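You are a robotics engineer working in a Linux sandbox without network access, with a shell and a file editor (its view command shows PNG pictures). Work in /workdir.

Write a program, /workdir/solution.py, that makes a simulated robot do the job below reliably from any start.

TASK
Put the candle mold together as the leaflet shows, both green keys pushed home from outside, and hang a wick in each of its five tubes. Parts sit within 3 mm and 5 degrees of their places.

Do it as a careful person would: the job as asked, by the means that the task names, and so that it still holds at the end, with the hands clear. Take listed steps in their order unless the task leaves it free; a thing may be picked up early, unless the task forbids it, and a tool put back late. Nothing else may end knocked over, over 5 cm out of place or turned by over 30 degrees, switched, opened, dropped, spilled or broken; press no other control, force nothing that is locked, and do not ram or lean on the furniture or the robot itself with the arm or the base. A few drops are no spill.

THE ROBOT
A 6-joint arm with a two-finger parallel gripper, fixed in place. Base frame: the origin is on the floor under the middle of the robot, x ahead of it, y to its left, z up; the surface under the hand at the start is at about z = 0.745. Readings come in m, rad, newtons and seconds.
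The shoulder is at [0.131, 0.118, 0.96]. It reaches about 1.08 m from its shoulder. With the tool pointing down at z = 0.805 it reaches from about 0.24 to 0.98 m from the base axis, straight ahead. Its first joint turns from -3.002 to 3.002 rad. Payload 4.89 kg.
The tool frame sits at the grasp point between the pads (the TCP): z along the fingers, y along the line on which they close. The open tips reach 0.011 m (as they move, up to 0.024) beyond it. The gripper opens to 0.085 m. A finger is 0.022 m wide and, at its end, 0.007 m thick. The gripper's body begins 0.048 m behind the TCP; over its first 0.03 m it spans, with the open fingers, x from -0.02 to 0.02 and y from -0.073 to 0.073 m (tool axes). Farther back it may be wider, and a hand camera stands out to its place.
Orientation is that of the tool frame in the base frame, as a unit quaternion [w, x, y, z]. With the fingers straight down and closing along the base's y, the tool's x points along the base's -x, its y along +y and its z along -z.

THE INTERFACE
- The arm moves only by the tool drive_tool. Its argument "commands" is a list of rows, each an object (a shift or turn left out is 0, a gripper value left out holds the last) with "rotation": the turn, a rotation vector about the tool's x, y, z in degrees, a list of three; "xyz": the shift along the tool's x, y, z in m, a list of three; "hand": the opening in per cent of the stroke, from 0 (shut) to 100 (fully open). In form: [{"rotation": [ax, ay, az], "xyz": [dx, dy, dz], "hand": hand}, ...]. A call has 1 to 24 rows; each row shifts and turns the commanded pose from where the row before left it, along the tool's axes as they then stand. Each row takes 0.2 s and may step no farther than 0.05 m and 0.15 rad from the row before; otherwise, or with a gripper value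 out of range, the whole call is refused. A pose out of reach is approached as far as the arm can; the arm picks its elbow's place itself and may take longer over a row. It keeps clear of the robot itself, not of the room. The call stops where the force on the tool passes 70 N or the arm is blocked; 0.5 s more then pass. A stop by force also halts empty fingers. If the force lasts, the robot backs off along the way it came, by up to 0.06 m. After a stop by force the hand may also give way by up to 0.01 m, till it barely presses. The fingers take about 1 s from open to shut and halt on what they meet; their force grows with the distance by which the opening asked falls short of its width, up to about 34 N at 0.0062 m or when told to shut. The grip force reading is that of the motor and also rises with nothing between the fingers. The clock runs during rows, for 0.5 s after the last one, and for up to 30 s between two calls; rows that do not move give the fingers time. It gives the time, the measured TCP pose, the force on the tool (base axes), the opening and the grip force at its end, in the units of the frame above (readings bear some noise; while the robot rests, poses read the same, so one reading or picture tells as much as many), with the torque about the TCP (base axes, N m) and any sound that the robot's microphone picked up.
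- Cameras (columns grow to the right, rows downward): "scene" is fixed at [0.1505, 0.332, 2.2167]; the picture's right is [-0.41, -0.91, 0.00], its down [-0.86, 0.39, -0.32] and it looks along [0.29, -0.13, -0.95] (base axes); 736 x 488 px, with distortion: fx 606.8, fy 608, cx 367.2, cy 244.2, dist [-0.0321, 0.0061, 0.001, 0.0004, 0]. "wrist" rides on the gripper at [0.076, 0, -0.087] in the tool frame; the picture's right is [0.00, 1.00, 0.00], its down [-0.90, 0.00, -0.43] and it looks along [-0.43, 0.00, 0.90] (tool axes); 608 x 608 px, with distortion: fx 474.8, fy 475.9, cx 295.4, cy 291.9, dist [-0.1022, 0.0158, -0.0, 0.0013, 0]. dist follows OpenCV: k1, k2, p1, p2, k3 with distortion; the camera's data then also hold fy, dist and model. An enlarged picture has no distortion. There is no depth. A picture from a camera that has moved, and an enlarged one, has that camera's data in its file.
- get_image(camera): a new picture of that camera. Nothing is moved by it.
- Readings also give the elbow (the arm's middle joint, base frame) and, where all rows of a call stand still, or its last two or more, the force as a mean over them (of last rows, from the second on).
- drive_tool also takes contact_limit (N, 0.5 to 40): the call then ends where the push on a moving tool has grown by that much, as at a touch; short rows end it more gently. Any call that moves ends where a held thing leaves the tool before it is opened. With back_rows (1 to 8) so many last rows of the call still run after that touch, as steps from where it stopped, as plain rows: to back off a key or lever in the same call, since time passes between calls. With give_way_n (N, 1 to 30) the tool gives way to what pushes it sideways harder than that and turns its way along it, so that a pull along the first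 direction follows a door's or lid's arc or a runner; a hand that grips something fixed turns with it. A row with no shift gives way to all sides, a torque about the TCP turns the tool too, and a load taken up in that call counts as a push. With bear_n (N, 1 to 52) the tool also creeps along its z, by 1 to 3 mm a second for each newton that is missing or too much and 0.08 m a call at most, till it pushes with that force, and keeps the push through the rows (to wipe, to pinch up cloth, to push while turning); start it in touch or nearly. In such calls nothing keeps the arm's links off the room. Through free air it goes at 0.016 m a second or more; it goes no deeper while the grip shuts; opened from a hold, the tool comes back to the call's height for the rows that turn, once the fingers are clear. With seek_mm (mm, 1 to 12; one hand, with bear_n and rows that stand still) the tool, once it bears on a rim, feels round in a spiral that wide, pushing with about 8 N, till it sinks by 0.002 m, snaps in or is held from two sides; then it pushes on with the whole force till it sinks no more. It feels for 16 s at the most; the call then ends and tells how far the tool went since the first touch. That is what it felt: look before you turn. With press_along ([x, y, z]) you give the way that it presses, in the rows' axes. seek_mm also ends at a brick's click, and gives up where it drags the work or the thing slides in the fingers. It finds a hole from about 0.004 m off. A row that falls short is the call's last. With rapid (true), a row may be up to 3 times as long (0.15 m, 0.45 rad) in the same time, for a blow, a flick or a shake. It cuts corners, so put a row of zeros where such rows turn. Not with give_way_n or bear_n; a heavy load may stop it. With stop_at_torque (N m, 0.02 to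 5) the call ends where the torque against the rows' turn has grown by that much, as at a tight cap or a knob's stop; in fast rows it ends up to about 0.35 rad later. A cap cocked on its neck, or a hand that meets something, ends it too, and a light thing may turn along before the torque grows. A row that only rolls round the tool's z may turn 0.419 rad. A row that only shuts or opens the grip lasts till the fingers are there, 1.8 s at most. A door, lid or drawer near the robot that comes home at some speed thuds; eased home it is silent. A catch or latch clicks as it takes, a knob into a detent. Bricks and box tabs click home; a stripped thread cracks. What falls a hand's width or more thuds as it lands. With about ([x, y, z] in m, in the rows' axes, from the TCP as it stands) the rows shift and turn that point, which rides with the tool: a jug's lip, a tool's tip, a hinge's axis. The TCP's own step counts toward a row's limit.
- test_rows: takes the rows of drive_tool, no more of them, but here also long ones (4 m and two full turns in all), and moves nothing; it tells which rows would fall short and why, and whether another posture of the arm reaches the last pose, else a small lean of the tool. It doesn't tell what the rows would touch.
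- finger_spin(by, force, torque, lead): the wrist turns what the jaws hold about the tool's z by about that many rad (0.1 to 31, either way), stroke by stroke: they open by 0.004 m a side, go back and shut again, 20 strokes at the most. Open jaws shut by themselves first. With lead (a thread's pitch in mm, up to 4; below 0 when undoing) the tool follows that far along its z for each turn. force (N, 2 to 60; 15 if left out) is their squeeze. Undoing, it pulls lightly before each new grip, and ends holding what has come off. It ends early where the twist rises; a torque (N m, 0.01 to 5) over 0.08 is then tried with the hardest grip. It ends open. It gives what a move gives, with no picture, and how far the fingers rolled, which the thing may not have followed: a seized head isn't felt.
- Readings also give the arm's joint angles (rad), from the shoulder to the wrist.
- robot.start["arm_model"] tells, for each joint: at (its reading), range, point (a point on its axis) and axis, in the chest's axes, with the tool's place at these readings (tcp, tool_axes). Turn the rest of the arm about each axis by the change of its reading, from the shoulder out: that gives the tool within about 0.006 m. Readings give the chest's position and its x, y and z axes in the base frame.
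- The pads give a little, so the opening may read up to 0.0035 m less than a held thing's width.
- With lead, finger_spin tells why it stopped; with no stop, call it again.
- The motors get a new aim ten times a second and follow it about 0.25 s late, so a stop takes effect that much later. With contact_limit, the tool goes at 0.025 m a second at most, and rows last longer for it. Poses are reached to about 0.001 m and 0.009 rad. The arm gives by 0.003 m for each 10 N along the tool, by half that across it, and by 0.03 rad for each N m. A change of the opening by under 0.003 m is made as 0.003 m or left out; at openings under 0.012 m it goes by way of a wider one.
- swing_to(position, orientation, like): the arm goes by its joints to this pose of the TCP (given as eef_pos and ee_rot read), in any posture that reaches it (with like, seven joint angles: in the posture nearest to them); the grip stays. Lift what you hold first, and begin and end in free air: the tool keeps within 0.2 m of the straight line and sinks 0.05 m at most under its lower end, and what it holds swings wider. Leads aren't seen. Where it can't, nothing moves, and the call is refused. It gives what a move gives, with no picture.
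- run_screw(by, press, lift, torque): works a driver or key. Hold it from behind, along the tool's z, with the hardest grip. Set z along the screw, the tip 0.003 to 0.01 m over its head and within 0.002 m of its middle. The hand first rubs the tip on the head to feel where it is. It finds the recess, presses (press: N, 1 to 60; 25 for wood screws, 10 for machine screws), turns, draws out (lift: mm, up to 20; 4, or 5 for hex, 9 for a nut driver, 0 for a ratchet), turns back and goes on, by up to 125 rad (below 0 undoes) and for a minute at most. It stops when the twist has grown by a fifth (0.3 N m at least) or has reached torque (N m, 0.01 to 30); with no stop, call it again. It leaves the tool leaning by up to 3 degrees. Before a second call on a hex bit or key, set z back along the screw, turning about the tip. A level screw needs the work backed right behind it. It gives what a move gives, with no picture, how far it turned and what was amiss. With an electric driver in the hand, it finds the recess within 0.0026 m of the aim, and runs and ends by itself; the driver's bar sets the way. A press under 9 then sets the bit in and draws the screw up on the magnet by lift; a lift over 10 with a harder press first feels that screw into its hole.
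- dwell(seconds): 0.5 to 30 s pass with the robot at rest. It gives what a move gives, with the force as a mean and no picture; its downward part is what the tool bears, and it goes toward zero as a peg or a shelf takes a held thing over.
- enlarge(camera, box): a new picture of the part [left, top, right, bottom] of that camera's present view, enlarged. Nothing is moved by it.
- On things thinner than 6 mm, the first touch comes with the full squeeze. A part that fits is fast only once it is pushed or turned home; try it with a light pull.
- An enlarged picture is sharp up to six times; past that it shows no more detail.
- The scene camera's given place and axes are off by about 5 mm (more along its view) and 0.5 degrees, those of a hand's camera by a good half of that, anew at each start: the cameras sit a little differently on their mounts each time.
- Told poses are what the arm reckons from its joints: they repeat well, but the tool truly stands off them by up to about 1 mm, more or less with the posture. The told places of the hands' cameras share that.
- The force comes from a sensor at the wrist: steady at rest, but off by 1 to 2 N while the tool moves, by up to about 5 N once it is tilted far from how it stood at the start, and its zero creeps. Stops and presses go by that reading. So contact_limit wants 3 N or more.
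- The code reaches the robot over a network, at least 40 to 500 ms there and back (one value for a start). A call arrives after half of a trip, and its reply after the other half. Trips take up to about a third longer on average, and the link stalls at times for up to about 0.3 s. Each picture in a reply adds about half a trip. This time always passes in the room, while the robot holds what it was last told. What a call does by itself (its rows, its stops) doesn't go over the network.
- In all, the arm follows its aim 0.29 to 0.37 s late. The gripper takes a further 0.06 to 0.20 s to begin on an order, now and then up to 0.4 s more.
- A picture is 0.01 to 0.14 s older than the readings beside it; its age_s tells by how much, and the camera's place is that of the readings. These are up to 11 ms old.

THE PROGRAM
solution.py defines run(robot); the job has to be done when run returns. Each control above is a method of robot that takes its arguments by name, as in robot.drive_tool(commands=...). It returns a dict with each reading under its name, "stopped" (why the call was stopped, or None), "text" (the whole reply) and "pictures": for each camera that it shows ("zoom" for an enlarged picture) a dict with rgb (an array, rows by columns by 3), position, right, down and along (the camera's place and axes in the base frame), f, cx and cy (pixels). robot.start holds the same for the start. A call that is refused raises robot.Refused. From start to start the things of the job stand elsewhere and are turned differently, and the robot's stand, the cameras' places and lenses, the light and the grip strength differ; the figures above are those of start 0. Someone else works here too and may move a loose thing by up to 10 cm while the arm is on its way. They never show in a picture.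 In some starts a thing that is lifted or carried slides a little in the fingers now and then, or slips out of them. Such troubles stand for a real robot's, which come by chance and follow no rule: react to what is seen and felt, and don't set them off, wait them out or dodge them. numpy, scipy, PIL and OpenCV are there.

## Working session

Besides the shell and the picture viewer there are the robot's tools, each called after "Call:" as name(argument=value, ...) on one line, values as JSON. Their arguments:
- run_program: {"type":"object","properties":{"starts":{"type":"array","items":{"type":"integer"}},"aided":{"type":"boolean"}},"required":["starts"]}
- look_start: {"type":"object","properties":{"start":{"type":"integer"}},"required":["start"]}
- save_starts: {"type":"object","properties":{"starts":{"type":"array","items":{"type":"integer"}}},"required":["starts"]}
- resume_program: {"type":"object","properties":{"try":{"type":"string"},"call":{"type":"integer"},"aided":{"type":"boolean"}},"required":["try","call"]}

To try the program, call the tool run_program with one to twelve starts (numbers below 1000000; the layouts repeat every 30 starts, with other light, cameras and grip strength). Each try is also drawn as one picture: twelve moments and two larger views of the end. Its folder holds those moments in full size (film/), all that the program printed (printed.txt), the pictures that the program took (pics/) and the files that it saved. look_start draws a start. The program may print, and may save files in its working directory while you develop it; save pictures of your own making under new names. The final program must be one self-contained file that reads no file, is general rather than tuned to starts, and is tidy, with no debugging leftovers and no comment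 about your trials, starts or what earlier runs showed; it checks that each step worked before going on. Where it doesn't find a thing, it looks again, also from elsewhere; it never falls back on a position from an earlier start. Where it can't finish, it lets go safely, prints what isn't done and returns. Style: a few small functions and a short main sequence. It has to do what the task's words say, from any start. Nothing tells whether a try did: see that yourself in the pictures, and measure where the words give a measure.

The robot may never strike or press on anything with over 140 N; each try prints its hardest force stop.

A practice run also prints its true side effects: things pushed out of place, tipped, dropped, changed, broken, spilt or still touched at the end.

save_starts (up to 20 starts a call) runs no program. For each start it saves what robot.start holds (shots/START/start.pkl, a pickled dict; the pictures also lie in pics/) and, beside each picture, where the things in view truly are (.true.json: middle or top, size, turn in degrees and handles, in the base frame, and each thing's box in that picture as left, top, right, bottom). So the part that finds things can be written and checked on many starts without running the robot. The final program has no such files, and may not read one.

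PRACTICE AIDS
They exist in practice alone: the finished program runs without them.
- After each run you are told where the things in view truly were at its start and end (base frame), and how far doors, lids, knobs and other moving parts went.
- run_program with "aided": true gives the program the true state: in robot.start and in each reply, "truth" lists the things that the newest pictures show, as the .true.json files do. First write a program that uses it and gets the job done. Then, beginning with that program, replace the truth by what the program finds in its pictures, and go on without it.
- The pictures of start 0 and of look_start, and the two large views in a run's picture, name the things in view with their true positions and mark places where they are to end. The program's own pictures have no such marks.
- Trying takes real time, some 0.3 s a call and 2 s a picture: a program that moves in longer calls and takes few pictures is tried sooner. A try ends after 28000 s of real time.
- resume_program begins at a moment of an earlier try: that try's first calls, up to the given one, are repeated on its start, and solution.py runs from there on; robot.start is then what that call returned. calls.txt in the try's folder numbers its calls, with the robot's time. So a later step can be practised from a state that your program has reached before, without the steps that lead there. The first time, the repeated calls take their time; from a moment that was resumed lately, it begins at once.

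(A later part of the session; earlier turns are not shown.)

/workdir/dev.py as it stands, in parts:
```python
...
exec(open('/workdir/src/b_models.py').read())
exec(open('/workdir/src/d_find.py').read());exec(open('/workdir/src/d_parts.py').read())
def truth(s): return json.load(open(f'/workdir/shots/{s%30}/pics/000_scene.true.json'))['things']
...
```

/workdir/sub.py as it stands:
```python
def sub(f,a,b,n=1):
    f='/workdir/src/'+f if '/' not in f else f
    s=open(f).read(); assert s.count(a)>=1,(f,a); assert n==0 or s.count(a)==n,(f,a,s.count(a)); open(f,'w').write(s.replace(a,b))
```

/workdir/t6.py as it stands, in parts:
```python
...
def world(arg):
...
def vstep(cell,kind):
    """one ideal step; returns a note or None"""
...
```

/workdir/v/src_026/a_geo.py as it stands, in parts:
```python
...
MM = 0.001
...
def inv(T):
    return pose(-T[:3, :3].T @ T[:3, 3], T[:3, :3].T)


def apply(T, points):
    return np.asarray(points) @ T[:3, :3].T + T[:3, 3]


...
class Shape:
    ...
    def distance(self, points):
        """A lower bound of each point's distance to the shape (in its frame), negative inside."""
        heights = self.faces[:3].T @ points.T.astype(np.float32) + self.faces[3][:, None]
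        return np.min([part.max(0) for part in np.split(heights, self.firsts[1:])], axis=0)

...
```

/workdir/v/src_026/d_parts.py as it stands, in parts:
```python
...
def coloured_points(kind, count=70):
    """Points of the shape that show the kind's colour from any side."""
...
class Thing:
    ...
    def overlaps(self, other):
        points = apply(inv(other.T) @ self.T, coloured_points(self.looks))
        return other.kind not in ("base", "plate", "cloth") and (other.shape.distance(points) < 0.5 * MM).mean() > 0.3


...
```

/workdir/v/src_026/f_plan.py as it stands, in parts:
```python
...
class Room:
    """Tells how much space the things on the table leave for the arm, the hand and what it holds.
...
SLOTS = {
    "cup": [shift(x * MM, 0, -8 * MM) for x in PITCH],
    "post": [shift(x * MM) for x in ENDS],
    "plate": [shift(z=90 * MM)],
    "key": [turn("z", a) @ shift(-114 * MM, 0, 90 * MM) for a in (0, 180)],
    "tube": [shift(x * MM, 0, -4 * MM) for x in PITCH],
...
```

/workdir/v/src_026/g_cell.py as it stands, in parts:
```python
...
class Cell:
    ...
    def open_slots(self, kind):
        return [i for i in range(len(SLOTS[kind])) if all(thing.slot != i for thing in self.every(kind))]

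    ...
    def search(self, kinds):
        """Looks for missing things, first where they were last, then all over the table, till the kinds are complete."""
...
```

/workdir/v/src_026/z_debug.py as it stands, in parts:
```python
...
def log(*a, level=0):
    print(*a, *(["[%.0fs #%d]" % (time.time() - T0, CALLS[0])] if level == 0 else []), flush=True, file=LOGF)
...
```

```bash
cd /workdir; cat src/a_geo.py src/b_models.py src/c_view.py src/d_find.py
```

```text
import collections
import contextlib
import copy
import functools
import itertools
import operator

import cv2
import numpy as np
from scipy import fft, ndimage
from scipy.spatial import ConvexHull
from scipy.spatial.transform import Rotation

MM = 0.001
FAR = 30 * MM
UP = np.array([0.0, 0.0, 1.0])
first = operator.itemgetter(0)


# ---------------------------------------------------------------- poses (4 x 4 matrices)

def pose(p=(0, 0, 0), rot=None):
    T = np.eye(4)
    T[:3, 3] = p
    if rot is not None:
        T[:3, :3] = rot
    return T


def turn(axis, degrees):
    return pose(rot=Rotation.from_euler(axis, degrees, degrees=True).as_matrix())


def shift(x=0.0, y=0.0, z=0.0):
    return pose((x, y, z))


def twist(v):
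    """The pose for a shift v[:3] and a rotation vector v[3:]."""
    return pose(v[:3], cv2.Rodrigues(np.array(v[3:], float))[0])


def inv(T):
    return pose(-T[:3, :3].T @ T[:3, 3], T[:3, :3].T)


def apply(T, points):
    return np.asarray(points) @ T[:3, :3].T + T[:3, 3]


def unit(v):
    return v / (np.linalg.norm(v, axis=-1, keepdims=True) + 1e-12)


def heading(v):
    return np.degrees(np.arctan2(v[1], v[0]))


def angle(a, b):
    return np.degrees(np.arccos(np.clip(unit(a) @ unit(b), -1, 1)))


def gap(A, B):
    """The distance (m) and the turn (degrees) between two poses."""
    cosine = (np.trace(A[:3, :3].T @ B[:3, :3]) - 1) / 2
    return np.linalg.norm(A[:3, 3] - B[:3, 3]), np.degrees(np.arccos(np.clip(cosine, -1, 1)))


def frame(p, z, x):
    """The pose at p with the given z axis and its x axis as near to x as can be."""
    z = unit(np.asarray(z, float))
    y = unit(np.cross(z, x))
    return pose(p, np.column_stack([np.cross(y, z), y, z]))


# ---------------------------------------------------------------- shapes (sizes in mm)

def box(x, y, z, bevel=0.0):
    """The corners of a box with the given ranges and bevelled edges."""
    corners = np.array(list(itertools.product(x, y, z)), float)
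    inward = np.sign(corners.mean(0) - corners) * bevel
    return np.vstack([corners + inward * (1 - keep) for keep in np.eye(3)])


def ring(r, z, x=0.0, y=0.0, n=32):
    a = np.arange(n) * 2 * np.pi / n
    return np.column_stack([x + r * np.cos(a), y + r * np.sin(a), np.full(n, float(z))])


def lathe(*radii_and_heights):
    return np.vstack([ring(r, z) for r, z in radii_and_heights])


def oblong(half_x, half_y, z, x=0.0, y=0.0):
    return np.array([[x + i * half_x, y + j * half_y, z] for i, j in ((1, 1), (-1, 1), (-1, -1), (1, -1))], float)


def along_edge(a, b, spacing):
    n = max(1, round(np.linalg.norm(b - a) / spacing))
    return a + np.outer((np.arange(n) + 0.5) / n, b - a)


class Shape:
    """Convex solids and the rims of holes in their faces, with points sampled along all edges."""

    def __init__(self, solids, rims=(), spacing=2.0):
        self.solids = [np.asarray(s, float) * MM for s in solids]
        self.corners = np.vstack(self.solids)
        self.middle = (self.corners.min(0) + self.corners.max(0)) / 2
        self.half = np.ptp(self.corners, axis=0) / 2
        self.radius = np.linalg.norm(self.corners - self.middle, axis=1).max()
        self.balls = np.array([[*s.mean(0), np.linalg.norm(s - s.mean(0), axis=1).max()] for s in self.solids])
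        hulls = [ConvexHull(s) for s in self.solids]
        self.planes = [np.unique(h.equations.round(7), axis=0) for h in hulls]
        self.faces = np.vstack(self.planes).T.astype(np.float32)
        self.firsts = np.cumsum([0] + [len(q) for q in self.planes[:-1]])
        rows = [row for i, hull in enumerate(hulls) for row in self.hull_edges(i, hull, spacing * MM)]
        for loop, normal in rims:
            for a, b in zip(loop * MM, np.roll(loop * MM, 1, 0)):
                rows += [(p, unit(b - a), normal, normal, np.ones(3)) for p in along_edge(a, b, spacing * MM)]
        self.points, self.tangents, self.left, self.right, rim = np.array(rows, float).transpose(1, 0, 2)
        self.rim = rim[:, 0] > 0
        self.wire = np.vstack([self.corners, self.points[~self.rim]])
        self.crease = self.rim | ((self.left * self.right).sum(1) < 0.5)

    def hull_edges(self, index, hull, spacing):
        others = self.planes[:index] + self.planes[index + 1:]
        for i, neighbours in enumerate(hull.neighbors):
            for k, j in enumerate(neighbours):
                left, right = hull.equations[i, :3], hull.equations[j, :3]
                if j > i and left @ right < 0.9999:
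                    a, b = hull.points[np.delete(hull.simplices[i], k)]
                    for p in along_edge(a, b, spacing):
                        if all((q[:, :3] @ p + q[:, 3]).max() > 1e-5 for q in others):
                            yield p, unit(b - a), left, right, np.zeros(3)

    def distance(self, points):
        """A lower bound of each point's distance to the shape (in its frame), negative inside."""
        heights = self.faces[:3].T @ points.T.astype(np.float32) + self.faces[3][:, None]
        return np.min([part.max(0) for part in np.split(heights, self.firsts[1:])], axis=0)

    def gap_to(self, other, T):
        """A lower bound of the gap to another shape that has the pose T in this one's frame; FAR at most."""
        gaps = [FAR]
        for shape, points in ((self, apply(T, other.wire)), (other, apply(inv(T), self.wire))):
            points = points[(np.abs(points - shape.middle) < shape.half + FAR).all(1)]
            gaps.append(shape.distance(points).min(initial=FAR))
        return min(gaps)

    def pieces(self):
        return [Shape([solid / MM], spacing=4) for solid in self.solids]

    def grown(self, margin):
        """A copy that hides what lies within the margin, too."""
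        other = copy.copy(self)
        other.planes = [q - (0, 0, 0, margin) for q in self.planes]
        other.balls = self.balls + (0, 0, 0, 2 * margin)
        return other

    def hides(self, points, eye, slack=0.4 * MM):
        """Which points the shape hides from the eye (all in its frame)."""
        rays = unit(eye - points)
        hidden = np.zeros(len(points), bool)
        offsets = self.balls[:, :3] - eye
        near = (offsets ** 2).sum(1)[:, None] - (offsets @ rays.T) ** 2 < self.balls[:, 3:] ** 2
        for i in np.flatnonzero(near.any(1)):
            q = self.planes[i]
            rate = rays[near[i]] @ q[:, :3].T
            rate[np.abs(rate) < 1e-9] = 1e-9
            t = -(points[near[i]] @ q[:, :3].T + q[:, 3]) / rate
            enter = np.where(rate < 0, t, 0).max(1).clip(0)
            hidden[near[i]] |= np.where(rate > 0, t, np.inf).min(1) > enter + slack
        return hidden


# ---------------------------------------------------------------- the things of the job

TABLE = 0.745
BOARD = TABLE + 12 * MM
PITCH = (-72, -36, 0, 36, 72)
ENDS = (-108, 108)
RACK = (-100, -50, 0, 50, 100)


def rack():
    return [box((-22, 22), (-135, 135), (90, 98)), box((-22, 22), (125, 135), (0, 90)),
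            box((-22, 22), (-135, -125), (0, 90))]


def tray(hole, holder, rails=()):
    """A board with a five-hole rack along its back, a holder for a post and maybe rails for the plate;
    z = 0 is the board's top."""
    solids = [box((-200, 35), (-140, 140), (-12, 0)), box((-185, -135), (holder - 22, holder + 22), (0, 17)), *rack()]
    solids += [box((-110, -50), (y - 4, y + 4), (-1, 9.8)) for y in rails]
    return Shape(solids, [(ring(hole, 98, 0, y), UP) for y in RACK], 4)


def key_hole(side):
    loop = [(6 * side, y, z) for y, z in ((-4.5, 90), (4.5, 90), (4.5, 99.8), (-4.5, 99.8))]
    return np.array(loop, float), np.array([side, 0.0, 0.0])


def cup(squash=1.0):
    """A rubber cup; a grip narrows it along its y axis."""
    scale = (1, squash, 1)
    return Shape([lathe((11.5, 0), (12.5, 1), (12.5, 16)) * scale], [(ring(10.8, 16) * scale, UP)], 2)


SHAPES = {
    "base": Shape([box((-135, 135), (-50, 50), (-18, 0), 1.2)],
                  [(ring(13.2, -1.2, x), UP) for x in PITCH] + [(oblong(7.5, 13.5, 0, x), UP) for x in ENDS], 3),
    "plate": Shape([box((-134, 134), (-28, 28), (-10, 0), 1)],
                   [(ring(12, -1, x), UP) for x in PITCH] + [(oblong(6.6, 13.55, 0, x), UP) for x in ENDS], 3),
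    "cup": cup(),
    "post": Shape([box((-11, 11), (-18, 18), (0, 80), 0.8),
                   np.vstack([oblong(7, 13, 0), oblong(7, 13, -10), oblong(5, 11, -12)]),
                   np.vstack([oblong(6, 13, 80), oblong(6, 13, 110), oblong(3, 10, 113)])],
                  [key_hole(1), key_hole(-1)], 2),
    "key": Shape([box((-12.4, 0), (-7, 7), (0, 20), 1),
                  np.vstack([box((0, 20), (-4, 4), (0.2, 8.3)), box((20, 22), (-2, 2), (0.2, 6.3))])], spacing=1),
    "tube": Shape([lathe((4, 0), (11, 16), (11, 94)), lathe((13.5, 94), (13.5, 106))], [(ring(11.3, 106), UP)], 3),
    "mouth": Shape([lathe((13.5, 104), (13.5, 106))], [(ring(11.3, 106), UP)], 3),
    "wick": Shape([box((-15, 15), (-4.5, 4.5), (0, 14.3), 1.5), box((-7, 7), (-4, 4), (-7, 2), 1.5),
                   np.vstack([ring(1.3, 0, n=12), ring(1.3, -85, n=12)])], [(ring(2.3, 14.8, n=12), UP)], 1.5),
    "rack": Shape(rack(), spacing=8),
    "tube tray": tray(12, 80),
    "wick tray": tray(10, -80, (-54, 54)),
    "leaflet": Shape([apply(turn("y", 30), box((0, 3), (-210, 210), (0, 300)))], spacing=8),
}


# ---------------------------------------------------------------- the hand

LENS = shift(76.3 * MM, 0, -86.6 * MM) @ turn("z", 90) @ turn("x", -25.49)
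STROKE = 85 * MM


def fingertip(width):
    """How far the fingertips reach beyond the TCP at this opening."""
    return (np.sqrt(57.5 ** 2 - (width / MM / 2 - 5.7) ** 2) - 33) * MM


def prism(half_x, *corners):
    return np.array([(x, y, z) for x in (-half_x, half_x) for y, z in corners], float)


@functools.lru_cache(maxsize=None)
def hand_shape(width_mm, fingers_only=False):
    h, t = width_mm / 2, fingertip(width_mm * MM) / MM
    crank = 30.6 - 83.5j + 31.8 * np.exp(1j * (0.67 - 0.8 * width_mm / 85))
    y, z = crank.real, crank.imag
    finger = [box((-11, 11), (h, h + 7), (t - 38, t)),
              prism(8, (h + 7, t - 5), (h + 12.5, t - 9), (h + 12.5, t - 40), (h + 7, t - 40)),
              prism(20, (h + 1, t - 40), (h + 7, t - 35), (h + 14, t - 40), (20, -80), (7, -77)),
              prism(14, (h + 10, t - 30), (h + 28, t - 41), (h + 32, t - 48), (y + 7, z), (y + 3, z - 7), (30, -92))]
    solids = finger + [s * (1, -1, 1) for s in finger]
    solids.append(prism(21, (-22, -48), (22, -48), (44, -75), (44, -90), (-44, -90), (-44, -75)))
    if not fingers_only:
        solids += [np.vstack([ring(41, z, n=12) for z in (-80, -200)]), box((-52, -20), (-19, 19), (-117, -76)),
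                   box((60, 101), (-17, 17), (-124, -78)), box((35, 60), (-7, 7), (-125, -98))]
    return Shape(solids, spacing=5)


def hand_at(width, fingers_only=False):
    return hand_shape(int(round(width / MM)), fingers_only)


# ---------------------------------------------------------------- pictures and model fitting

class View:
    """A picture with its camera. `mount` corrects the told camera pose, `wood` is the table's hue
    and `blinds` are things in front."""

    def __init__(self, picture, mount=np.eye(4), wood=None):
        self.rgb = np.ascontiguousarray(picture["rgb"])
        smooth = cv2.GaussianBlur(self.rgb.astype(np.float32), (0, 0), 0.8)
        self.lab = cv2.cvtColor(smooth / 255, cv2.COLOR_RGB2Lab)
        red, green, blue = np.log(smooth + 6).transpose(2, 0, 1)
        hue = np.stack([red - green, green - blue, (red + green + blue) / 3])
        few = hue[:, ::3, ::3].reshape(3, -1).T
        wooden = (few > (0.1, 0.15, 4) if wood is None else np.abs(few - wood) < (0.08, 0.14, 0.7)).all(1)
        self.wood = np.median(few[wooden], 0) if wood is None or wooden.mean() > 0.1 else wood
        self.hue = (hue - self.wood[:, None, None]).astype(np.float16)
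        self.size = np.array(self.rgb.shape[1::-1])
        self.focal = np.array([picture["f"], picture.get("fy", picture["f"])])
        self.centre = np.array([picture["cx"], picture["cy"]]) - 0.5
        self.dist = np.array(picture.get("dist", np.zeros(5)), float)
        self.told = frame(picture["position"], picture["along"], picture["right"])
        self.blinds = []
        self.remount(mount)

    def remount(self, mount):
        self.camera = self.told @ mount
        self.eye = self.camera[:3, 3]

    def project(self, points, camera=None):
        camera = (self.camera if camera is None else camera).astype(points.dtype)
        x, y, z = camera[:3, :3].T @ points.reshape(-1, 3).T - (camera[:3, 3] @ camera[:3, :3])[:, None]
        z = np.maximum(z, np.maximum(np.abs(x), np.abs(y)) / 1.5 + 1e-6)
        x, y = x / z, y / z
        k1, k2, p1, p2, k3 = self.dist.tolist()
        r2 = x * x + y * y
        radial = 1 + r2 * (k1 + r2 * (k2 + r2 * k3)) + 2 * p1 * y + 2 * p2 * x
        (fx, fy), (cx, cy) = self.focal.tolist(), self.centre.tolist()
        pixels = np.stack([(x * radial + p2 * r2) * fx + cx, (y * radial + p1 * r2) * fy + cy], -1)
        return pixels.reshape(*points.shape[:-1], 2)

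    def rays(self, pixels):
        xy = ((np.asarray(pixels, float) - self.centre) / self.focal).reshape(-1, 1, 2)
        xy = cv2.undistortPoints(xy, np.eye(3), self.dist).reshape(-1, 2)
        return unit(np.column_stack([xy, np.ones(len(xy))]) @ self.camera[:3, :3].T)

    def on_level(self, pixels, z):
        rays = self.rays(pixels)
        return self.eye + rays * ((z - self.eye[2]) / np.minimum(rays[:, 2], -1e-3))[:, None]

    def pixel_size(self, points):
        return np.maximum((points - self.eye) @ self.camera[:3, 2], 0.01) / self.focal[0]

    def sees(self, points, others=()):
        pixels = self.project(points)
        seen = ((pixels > 3) & (pixels < self.size - 4)).all(1)
        for shape, T in [*self.blinds, *others]:
            if seen.any():
                seen[seen] = ~shape.hides((points[seen] - T[:3, 3]) @ T[:3, :3], (self.eye - T[:3, 3]) @ T[:3, :3])
        return seen

    def silhouette(self, things):
        image = np.zeros(self.size[::-1], np.uint8)
        for shape, T in things:
            for solid in shape.solids:
                corners = apply(T, solid)
                corners = corners[(corners - self.eye) @ self.camera[:3, 2] > 0.01]
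                if len(corners) > 2:
                    cv2.fillConvexPoly(image, cv2.convexHull(self.project(corners).round().astype(np.int32)), 1)
        return image > 0


def sample(image, pixels):
    pixels = pixels.astype(np.float32)
    return cv2.remap(image, pixels[..., 0], pixels[..., 1], cv2.INTER_LINEAR, borderMode=cv2.BORDER_REPLICATE)


def visible_edges(view, shape, T, others=()):
    """The indices of the shape's edge points that show in the view."""
    eye = apply(inv(T), view.eye)
    sight = unit(eye - shape.points)
    left, right = (sight * shape.left).sum(1), (sight * shape.right).sum(1)
    shown = np.where(shape.rim, left > 0.15, (left * right < 0) | (shape.crease & (left > 0) & (right > 0)))
    index = np.flatnonzero(shown)
    lifted = shape.points + MM * np.where(shape.rim[:, None], 1.5 * shape.left, 0.2 * sight)
    index = index[~shape.hides(lifted[index], eye)]
    return index[view.sees(apply(T, shape.points[index]), others)]


def match_edges(view, shape, T, reach, others=()):
    """For each visible edge point: the point, its normal in the picture, the best picture edge
    within `reach` (m) along that normal, and that edge's strength."""
    index = visible_edges(view, shape, T, others)
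    if len(index) < 3:
        return np.zeros((0, 3)), np.zeros((0, 2)), np.zeros((0, 2)), np.zeros(0)
    points = apply(T, shape.points[index])
    pixels = view.project(points)
    along = unit(view.project(points + 1e-4 * shape.tangents[index] @ T[:3, :3].T) - pixels)
    normal = along[:, ::-1] * (1, -1)
    span = max(2.0, reach / np.median(view.pixel_size(points)))
    stride = max(0.7, span / 10)
    steps = np.arange(-int(span / stride) - 2, int(span / stride) + 3) * stride
    lines = pixels[:, None] + steps[None, :, None] * normal[:, None]
    colour = sum(sample(view.lab, lines + k * along[:, None]) for k in (-1.5, 0, 1.5)) / 3
    slope = np.linalg.norm(colour[:, 2:] - colour[:, :-2], axis=2)
    before, here, after = slope[:, :-2], slope[:, 1:-1], slope[:, 2:]
    peaks = np.where((here >= before) & (here > after), here, 0)
    best = (np.sqrt(peaks) * np.exp(-0.7 * (steps[2:-2] / span) ** 2)).argmax(1)
    pick = np.arange(len(best)), best
    fraction = (0.5 * (before - after) / np.minimum(before - 2 * here + after, -1e-6))[pick].clip(-1, 1)
    offset = steps[2:-2][best] + fraction * stride
    return shape.points[index], normal, pixels + offset[:, None] * normal, peaks[pick]


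def edge_errors(view, T, match, camera=None):
    points, normal, found, _ = match
    points = apply(T, points)
    return ((view.project(points, camera) - found) * normal).sum(1) * view.pixel_size(points)


def robust_step(errors, count, weight, scale, stiffness):
    """Minimises errors(v) over v by reweighted least squares on its linearisation at 0."""
    e = errors(np.zeros(count))
    J = np.column_stack([(errors(1e-5 * d) - e) / 1e-5 for d in np.eye(count)])
    v = np.zeros(count)
    for _ in range(4):
        w = weight / (1 + ((e + J @ v) / scale) ** 2) ** 2
        v = -np.linalg.solve(J.T @ (J * w[:, None]) + np.diag(stiffness), J.T @ (w * e))
    return v


FLAT = (0, 1, 5)
LEVEL = (0, 1, 2, 5)
FREE = (0, 1, 2, 3, 4, 5)


def refine(views, shape, T, reaches=(3, 2, 1, 1), free=FREE, others=(), axes=None, damping=0.1):
    """Moves the shape, along and about the free ones of the axes, till its edges lie on the pictures' edges.
    The reaches are search widths in mm; the damping holds back moves that hardly show."""
    grain = np.array([view.pixel_size(T[:3, 3]) for view in views])
    for reach in reaches:
        matches = [match_edges(view, shape, T, reach * MM, others) for view in views]
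        weight = np.concatenate([m[3].clip(0, 6) / 6 * share for m, share in zip(matches, grain.min() / grain)])
        if weight.sum() < 5:
            break
        centre = pose(apply(T, shape.middle), axes)

        def moved(v):
            return centre @ twist(np.eye(6)[:, free] @ v) @ inv(centre) @ T

        def errors(v):
            trial = moved(v)
            return np.concatenate([edge_errors(view, trial, m) for view, m in zip(views, matches)])

        stiffness = (np.repeat([1, shape.radius ** 2], 3) * damping)[list(free)]
        T = moved(robust_step(errors, len(free), weight, 0.7 * reach * MM, stiffness))
    return T


def edge_hits(views, shape, T, tolerance=0.6, others=()):
    """For each of the shape's visible edge points, how well (0 to 1) it lies on a picture edge."""
    hits = []
    for view in views:
        limit = max(tolerance * MM, view.pixel_size(T[:3, 3]))
        match = match_edges(view, shape, T, 2.5 * limit, others)
        hits.append((np.abs(edge_errors(view, T, match)) < limit) * (match[3] / 4).clip(0, 1))
    return np.concatenate(hits)


def support(views, shape, T, tolerance=0.6, others=()):
    hits = edge_hits(views, shape, T, tolerance, others)
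    return hits.sum() / (len(hits) + 8)


def calibrate(views, shape, T):
    """The camera's mount, and the pose of a level shape, on which all the views agree."""
    mount = np.eye(4)
    for reaches in ((10, 7, 4, 2), (3, 2), (1.5,), (1,), (0.7,)):
        matches = [match_edges(view, shape, refine([view], shape, T, reaches[:-1], FLAT), reaches[-1] * MM)
                   for view in views]

        def moved(v):
            return T @ twist([*v[:3], 0, 0, v[3]]), mount @ twist(v[4:])

        def errors(v):
            trial, lens = moved(v)
            return np.concatenate([edge_errors(view, trial, m, view.told @ lens) for view, m in zip(views, matches)])

        weight = np.concatenate([m[3] for m in matches]).clip(0, 6) / 6
        T, mount = moved(robust_step(errors, 10, weight, 0.5 * reaches[0] * MM, np.full(10, 1e-3)))
        for view in views:
            view.remount(mount)
    return mount, T


# ---------------------------------------------------------------- finding things

def level_outline(shape, z):
    """The shape's edge points at the height z, and their directions as doubled complex angles."""
    keep = (np.abs(shape.points[:, 2] - z) < 1.3 * MM) & (np.abs(shape.tangents[:, 2]) < 0.1)
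    weight = np.where(shape.rim[keep], 1.0, 0.7)
    return shape.points[keep, :2] @ (1, 1j), weight * (shape.tangents[keep, :2] @ (1, 1j)) ** 2


def edge_map(view, z, centre, radius, cell):
    """The picture's edges on the level z as doubled complex directions, and the map's corner."""
    ticks = np.arange(-radius, radius, cell)
    x, y = np.meshgrid(centre[0] + ticks, centre[1] + ticks)
    pixels = view.project(np.stack([x, y, np.full_like(x, z)], -1))
    inside = ((pixels > 0) & (pixels < view.size - 1)).all(-1)
    image = cv2.GaussianBlur(sample(view.lab, pixels), (0, 0), 0.8)
    gx, gy = (cv2.Sobel(image, cv2.CV_32F, *d, scale=0.125) for d in ((1, 0), (0, 1)))
    doubled = -((gx + 1j * gy) ** 2).sum(-1)
    return inside * doubled / (np.abs(doubled) + 2.0), complex(x[0, 0], y[0, 0])


def find_outline(view, outline, z, centre, radius, yaws, count, cell=2.5 * MM):
    """The best places (x, y, yaw) for a level outline within the radius round the centre."""
    points, directions = outline
    edges, corner = edge_map(view, z, centre, radius, cell)
    size = [fft.next_fast_len(n + int(np.abs(points).max() / cell)) for n in edges.shape]
    spectrum = fft.fft2(edges.astype(np.complex64), size)
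    best, best_yaw = np.zeros(edges.shape), np.zeros(edges.shape)
    for yaw in yaws:
        spin = np.exp(1j * np.radians(yaw))
        cells = np.round(points * spin / cell)
        kernel = np.zeros(size, np.complex64)
        np.add.at(kernel, (cells.imag.astype(int), cells.real.astype(int)), directions * spin ** 2)
        score = fft.ifft2(spectrum * fft.fft2(kernel).conj()).real[:len(edges), :len(edges)]
        best_yaw[score > best] = yaw
        best = np.maximum(best, score)
    rows, columns = np.nonzero((best == cv2.dilate(best, np.ones((7, 7)))) & (best > 0))
    order = np.argsort(-best[rows, columns])[:count]
    return [(corner.real + c * cell, corner.imag + r * cell, best_yaw[r, c])
            for r, c in zip(rows[order], columns[order])]


def find_flat(views, kind, centre, radius):
    """The pose of the base or of a tray and its support, searched for in the first view."""
    shape = SHAPES[kind]
    z = TABLE - shape.corners[:, 2].min()
    starts = []
    for level in {0.0, shape.corners[:, 2].max()}:
        points, directions = level_outline(shape, level)
        middle = (points.real.min() + points.real.max()) / 2
        places = find_outline(views[0], (points - middle, directions), z + level, centre, radius, range(0, 180, 2), 4)
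        starts += [shift(x, y, z) @ turn("z", yaw + flip) @ shift(-middle) for x, y, yaw in places for flip in (0, 180)]
    poses = [refine(views, shape, T, (6, 4, 3, 2), FLAT) for T in starts] or [shift(*centre)]
    T = max(poses, key=lambda T: (edge_hits(views, shape, T, 1.5) - 0.35).sum())
    return support(views, shape, T, 1.5), T
```

```bash
cd /workdir; export OMP_NUM_THREADS=1 OPENBLAS_NUM_THREADS=1
cat > gaps.py <<'E'
import re,glob,sys
out=[]
for f in sorted(glob.glob('runs/0[12]*/log.txt')):
    spans={}
    for l in open(f):
        m=re.search(r'\[(\d+)s #(\d+)\]',l)
        if m: spans.setdefault(int(m[2]),[]).append((int(m[1]),l.split()[0]))
    for c,v in spans.items(): out.append((v[-1][0]-v[0][0],f.split('/')[1],c,v[-1][1]))
for o in sorted(out,reverse=True)[:25]: print(o)
E
python3 gaps.py; ls v/world*.pkl | wc -l; ls v/fail* 2>/dev/null; cat all.sh
```

```text
(2570, '026_start90', 360, 'search')
(1037, '017_start18', 131, 'TROUBLE')
(492, '022_start44', 747, 'search')
(453, '022_start46', 481, 'plan')
(343, '024_start62', 353, 'search')
(299, '022_start47', 693, 'plan')
(283, '024_start60', 373, 'push')
(280, '016_start16', 262, 'TROUBLE')
(247, '022_start43', 411, 'plan')
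(244, '022_start47', 566, 'plan')
(236, '022_start47', 583, 'plan')
(214, '022_start45', 524, 'plan')
(204, '022_start45', 503, 'plan')
(196, '023_start54', 36, 'plan')
(193, '016_start26', 394, 'TROUBLE')
(191, '022_start45', 492, 'plan')
(184, '023_start49', 36, 'search')
(163, '022_start42', 720, 'plan')
(156, '017_start7', 37, 'plan')
(149, '025_start78', 385, 'plan')
(141, '026_start90', 36, 'search')
(140, '021_start39', 45, 'plan')
(139, '018_start8', 45, 'plan')
(136, '016_start17', 37, 'plan')
(135, '017_start8', 45, 'plan')
15
v/fail_0.pkl
v/fail_017_start5_trouble1.pkl
v/fail_018_start10_end.pkl
v/fail_018_start13_end.pkl
v/fail_1.pkl
v/fail_12.pkl
v/fail_19.pkl
v/fail_v_k10.pkl
v/fail_v_mc_2_10.pkl
v/fail_v_mc_2_20.pkl
v/fail_v_mc_2_22.pkl
v/fail_v_mc_2_24.pkl
v/fail_v_mc_2_27.pkl
v/fail_v_mc_2_28.pkl
v/fail_v_mc_2_30.pkl
v/fail_v_mc_2_36.pkl
v/fail_v_mc_2_38.pkl
v/fail_v_mc_2_7.pkl
v/fail_v_s42.pkl
v/fail_v_s42b.pkl
export OMP_NUM_THREADS=1 OPENBLAS_NUM_THREADS=1; (python3 t2.py 0 1 2 3 4 5 8 11 > v/o1.txt 2>&1 & python3 t2.py 12 13 19 20 25 27 28 > v/o2.txt 2>&1; wait); cat v/o1.txt v/o2.txt | sed 's/ [0-9]*\.[0-9]s$/;/; s/[0-9.]*\///g; s/\[.leaflet., .cloth.\]//' | tr -d "\n'()," | sed 's/   plate/\nplate/g; s/  */ /g'
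```

```bash
cd /workdir; export OMP_NUM_THREADS=1 OPENBLAS_NUM_THREADS=1
python3 - <<'E'
from sub import sub
sub('d_parts.py','''        points = apply(inv(other.T) @ self.T, coloured_points(self.looks))
        return other.kind not in ("base", "plate", "cloth") and (other.shape.distance(points) < 0.5 * MM).mean() > 0.3
''','''        """Whether a good part of the thing, or of its mouth, lies inside the other."""
        clouds = (apply(inv(other.T) @ self.T, coloured_points(kind)) for kind in (self.kind, self.looks))
        return (other.kind not in ("base", "plate", "cloth")
                and any((other.shape.distance(points) < 0.5 * MM).mean() > 0.3 for points in clouds))
''')
E
cat > t12.py <<'E'
# effort statistics of plan_move over virtual runs
exec(open('/workdir/t6.py').read().split("if __name__")[0])
N=[0]; _g=Room.gaps
def g(self,s,T): N[0]+=1; return _g(self,s,T)
Room.gaps=g
_pm=plan_move; STAT=[]
def plan_move(room,thing,goals,budget,tight=False,gain=0.04):
    n=N[0]; t=time.process_time(); p=_pm(room,thing,goals,budget,tight,gain); STAT.append((N[0]-n,round(time.process_time()-t,1),thing.kind,budget,p is not None)); return p
for arg in sys.argv[1:]:
    cell=world(arg); t00=time.time(); out=[]; STAT.clear(); worst=0
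    for _ in range(45):
        kind=next((k for k in SLOTS if cell.open_slots(k)),None)
        if kind is None: break
        t=time.time(); note=vstep(cell,kind); worst=max(worst,time.time()-t); out.append(note or 'FAIL')
        if not note: break
    S=sorted(STAT,reverse=True)
    print(arg,'%.0fs worst step %.0fs'%(time.time()-t00,worst),len(out),out[-1],'| ok',[s[:4] for s in S if s[4]][:2],'| no',[s[:4] for s in S if not s[4]][:2],flush=True)
E
ls v/world*.pkl | tr -d 'a-z/.' | tr '\n' ' '; ls runs/022_start46/s481* runs/024_start62/s353* runs/022_start47/s693* runs/024_start60/s373* runs/022_start43/s411* runs/022_start45/s524* runs/025_start78/s385* runs/022_start44/s747* runs/022_start47/s566*
(timeout 560 python3 t12.py 0 1 2 3 4 5 8 11 12 13 19 20 25 27 28 > v/o1.txt 2>&1 & timeout 560 python3 t12.py 022_start46:s481 022_start47:s693 024_start60:s373 022_start43:s411 022_start45:s524 025_start78:s385 022_start47:s566 > v/o2.txt 2>&1; wait); cat v/o1.txt v/o2.txt
```

```text
0 1 11 12 13 19 2 20 25 27 28 3 4 5 8 runs/022_start43/s411.pkl
runs/022_start44/s747.pkl
runs/022_start44/s747b.pkl
runs/022_start45/s524.pkl
runs/022_start46/s481.pkl
runs/022_start47/s566.pkl
runs/024_start60/s373.pkl
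runs/024_start62/s353.pkl
runs/024_start62/s353b.pkl
runs/025_start78/s385.pkl
0 164s worst step 124s 22 wick 0.2 | ok [(45718, 46.2, 'tube', 5), (2370, 4.4, 'key', 0.5)] | no [(30637, 30.4, 'tube', 3), (29271, 29.7, 'tube', 1.6)]
1 144s worst step 49s 24 wick 0.1 | ok [(13439, 14.4, 'key', 1.6), (13179, 13.5, 'key', 1.6)] | no [(4347, 9.1, 'key', 0.9), (1762, 1.6, 'key', 3)]
2 24s worst step 5s 20 wick 0.1 | ok [(3817, 4.3, 'tube', 1.6), (1854, 2.3, 'key', 0.5)] | no [(539, 0.6, 'tube', 0.5), (253, 0.8, 'plate', 0.5)]
3 138s worst step 31s 22 wick 0.1 | ok [(14138, 12.6, 'key', 1.6), (12414, 10.0, 'tube', 1.6)] | no [(10190, 9.0, 'tube', 0.5), (10190, 8.6, 'tube', 0.5)]
022_start46:s481 220s worst step 218s 7 wick 0.2 | ok [(707, 1.2, 'tube', 1.6), (176, 0.8, 'tube', 1.6)] | no [(32770, 53.1, 'tube', 1.6), (26421, 45.9, 'tube', 3)]
Traceback (most recent call last):
  File "/workdir/t12.py", line 10, in <module>
    cell=world(arg); t00=time.time(); out=[]; STAT.clear(); worst=0
  File "<string>", line 7, in world
  File "<string>", line 8, in state
  File "<string>", line 5, in load
FileNotFoundError: [Errno 2] No such file or directory: '/workdir/runs/022_start47/s693.pkl'ls: cannot access 'runs/022_start47/s693*': No such file or directory
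```

```bash
cd /workdir; export OMP_NUM_THREADS=1 OPENBLAS_NUM_THREADS=1
cat > t13.py <<'E'
exec(open('/workdir/t6.py').read().split("if __name__")[0])
import cProfile,pstats
cell=world(sys.argv[1]); kind=next(k for k in SLOTS if cell.open_slots(k))
def log(*a,level=0): print(*a,'%.0fs'%(time.time()-t0),flush=True)
t0=time.time()
pr=cProfile.Profile(); pr.enable()
print(vstep(cell,kind)); pr.disable()
pstats.Stats(pr).sort_stats('cumtime').print_stats(28)
E
(timeout 570 python3 t13.py 024_start60:s373 > v/o1.txt 2>&1 & timeout 570 python3 t13.py 022_start46:s481 > v/o2.txt 2>&1; wait); cut -c1-130 v/o1.txt v/o2.txt | grep -v '^$'
```

```text
  tactic 1 72 0.5 False 0s
  tactic 1 72 1.6 False 1s
  tactic 1 180 1.2 False 8s
  tactic 1 72 3 False 11s
  tactic 1 180 3 False 14s
  tactic 1 24 1.6 False 24s
  tactic 1 24 3 False 61s
  tactic 1 204 5 True 98s
  tactic 1 192 5 False 202s
PUSH tube [ 18. -18.] s60 (257s)
         226519065 function calls (226498862 primitive calls) in 257.344 seconds
   Ordered by: cumulative time
   List reduced from 343 to 28 due to restriction <28>
   ncalls  tottime  percall  cumtime  percall filename:lineno(function)
        1    0.000    0.000  257.351  257.351 <string>:16(vstep)
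  7055/40    0.384    0.000  240.153    6.004 <string>:210(cheapest)
  11781/1    0.009    0.000  227.780  227.780 {built-in method builtins.next}
       10    0.000    0.000  227.780   22.778 <string>:297(plans)
       26    1.510    0.058  227.227    8.740 <string>:261(plan_move)
       18    0.005    0.000  218.111   12.117 <string>:306(<genexpr>)
    40091    0.146    0.000  215.862    0.005 <string>:271(judge)
    21179    0.146    0.000  182.710    0.009 <string>:278(judge_pick)
    21179    0.138    0.000  171.165    0.008 <string>:184(pick_cost)
   149325   12.128    0.000  155.512    0.001 <string>:97(gaps)
    49260    0.604    0.000  153.137    0.003 <string>:122(crowding)
   569923   21.335    0.000  117.576    0.000 <string>:142(gap_to)
  1294396   13.131    0.000   65.574    0.000 <string>:137(distance)
 16772561   47.251    0.000   47.251    0.000 {method 'reduce' of 'numpy.ufunc' objects}
    40136    0.321    0.000   34.132    0.001 <string>:224(cost_bounds)
    40136   12.804    0.000   33.688    0.001 <string>:106(rough_crowding)
        1    0.025    0.025   29.568   29.568 <string>:316(plan_push)
44203/42805    0.054    0.000   29.304    0.001 {built-in method builtins.all}
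  6998452   26.805    0.000   27.643    0.000 <string>:47(apply)
        2    0.000    0.000   25.992   12.996 <string>:321(<genexpr>)
    19358    0.059    0.000   24.162    0.001 <string>:138(reaches)
    38748    0.068    0.000   24.087    0.001 <string>:139(<genexpr>)
     1177    0.004    0.000   24.057    0.020 <string>:335(judge)
     1177    0.030    0.000   24.053    0.020 <string>:303(push_cost)
    19390    2.127    0.000   22.050    0.001 <string>:39(solve)
  tactic 1 72 0.5 False 0s
  tactic 1 72 1.6 False 1s
  tactic 1 180 1.2 False 24s
  tactic 1 72 3 False 42s
  tactic 1 180 3 False 64s
  tactic 1 18 1.6 False 300s
tube~>lie 0.5 (301s)
         242187500 function calls (242176814 primitive calls) in 300.752 seconds
   Ordered by: cumulative time
   List reduced from 288 to 28 due to restriction <28>
   ncalls  tottime  percall  cumtime  percall filename:lineno(function)
        1    0.000    0.000  300.757  300.757 <string>:16(vstep)
        1    0.000    0.000  300.727  300.727 {built-in method builtins.next}
        7    0.000    0.000  300.727   42.961 <string>:297(plans)
       23    1.264    0.055  300.211   13.053 <string>:261(plan_move)
  7906/24    0.429    0.000  292.781   12.199 <string>:210(cheapest)
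    18341    0.112    0.000  292.629    0.016 <string>:271(judge)
        2    0.026    0.013  172.878   86.439 <string>:284(stopovers)
     2153    0.211    0.000  168.163    0.078 <string>:232(best_goal)
    80335    0.613    0.000  162.336    0.002 <string>:122(crowding)
   115560    9.950    0.000  162.328    0.001 <string>:97(gaps)
    32365    0.081    0.000  135.306    0.004 <string>:237(judge)
    32365    0.190    0.000  135.225    0.004 <string>:200(place_cost)
   608474   24.229    0.000  131.876    0.000 <string>:142(gap_to)
       12    0.004    0.000  127.842   10.654 <string>:306(<genexpr>)
     6452    0.049    0.000  104.564    0.016 <string>:278(judge_pick)
     6452    0.084    0.000  104.463    0.016 <string>:184(pick_cost)
  1772324   17.023    0.000   82.150    0.000 <string>:137(distance)
41370/38574    0.059    0.000   65.767    0.002 {built-in method builtins.all}
 17594165   62.623    0.000   62.623    0.000 {method 'reduce' of 'numpy.ufunc' objects}
    20717    0.058    0.000   54.045    0.003 <string>:138(reaches)
    45165    0.094    0.000   53.963    0.001 <string>:139(<genexpr>)
    20494    0.203    0.000   48.383    0.002 <string>:224(cost_bounds)
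    20494   22.118    0.001   48.107    0.002 <string>:106(rough_crowding)
  1570892    0.830    0.000   33.610    0.000 {method 'all' of 'numpy.ndarray' objects}
    24448    3.105    0.000   32.370    0.001 <string>:39(solve)
```

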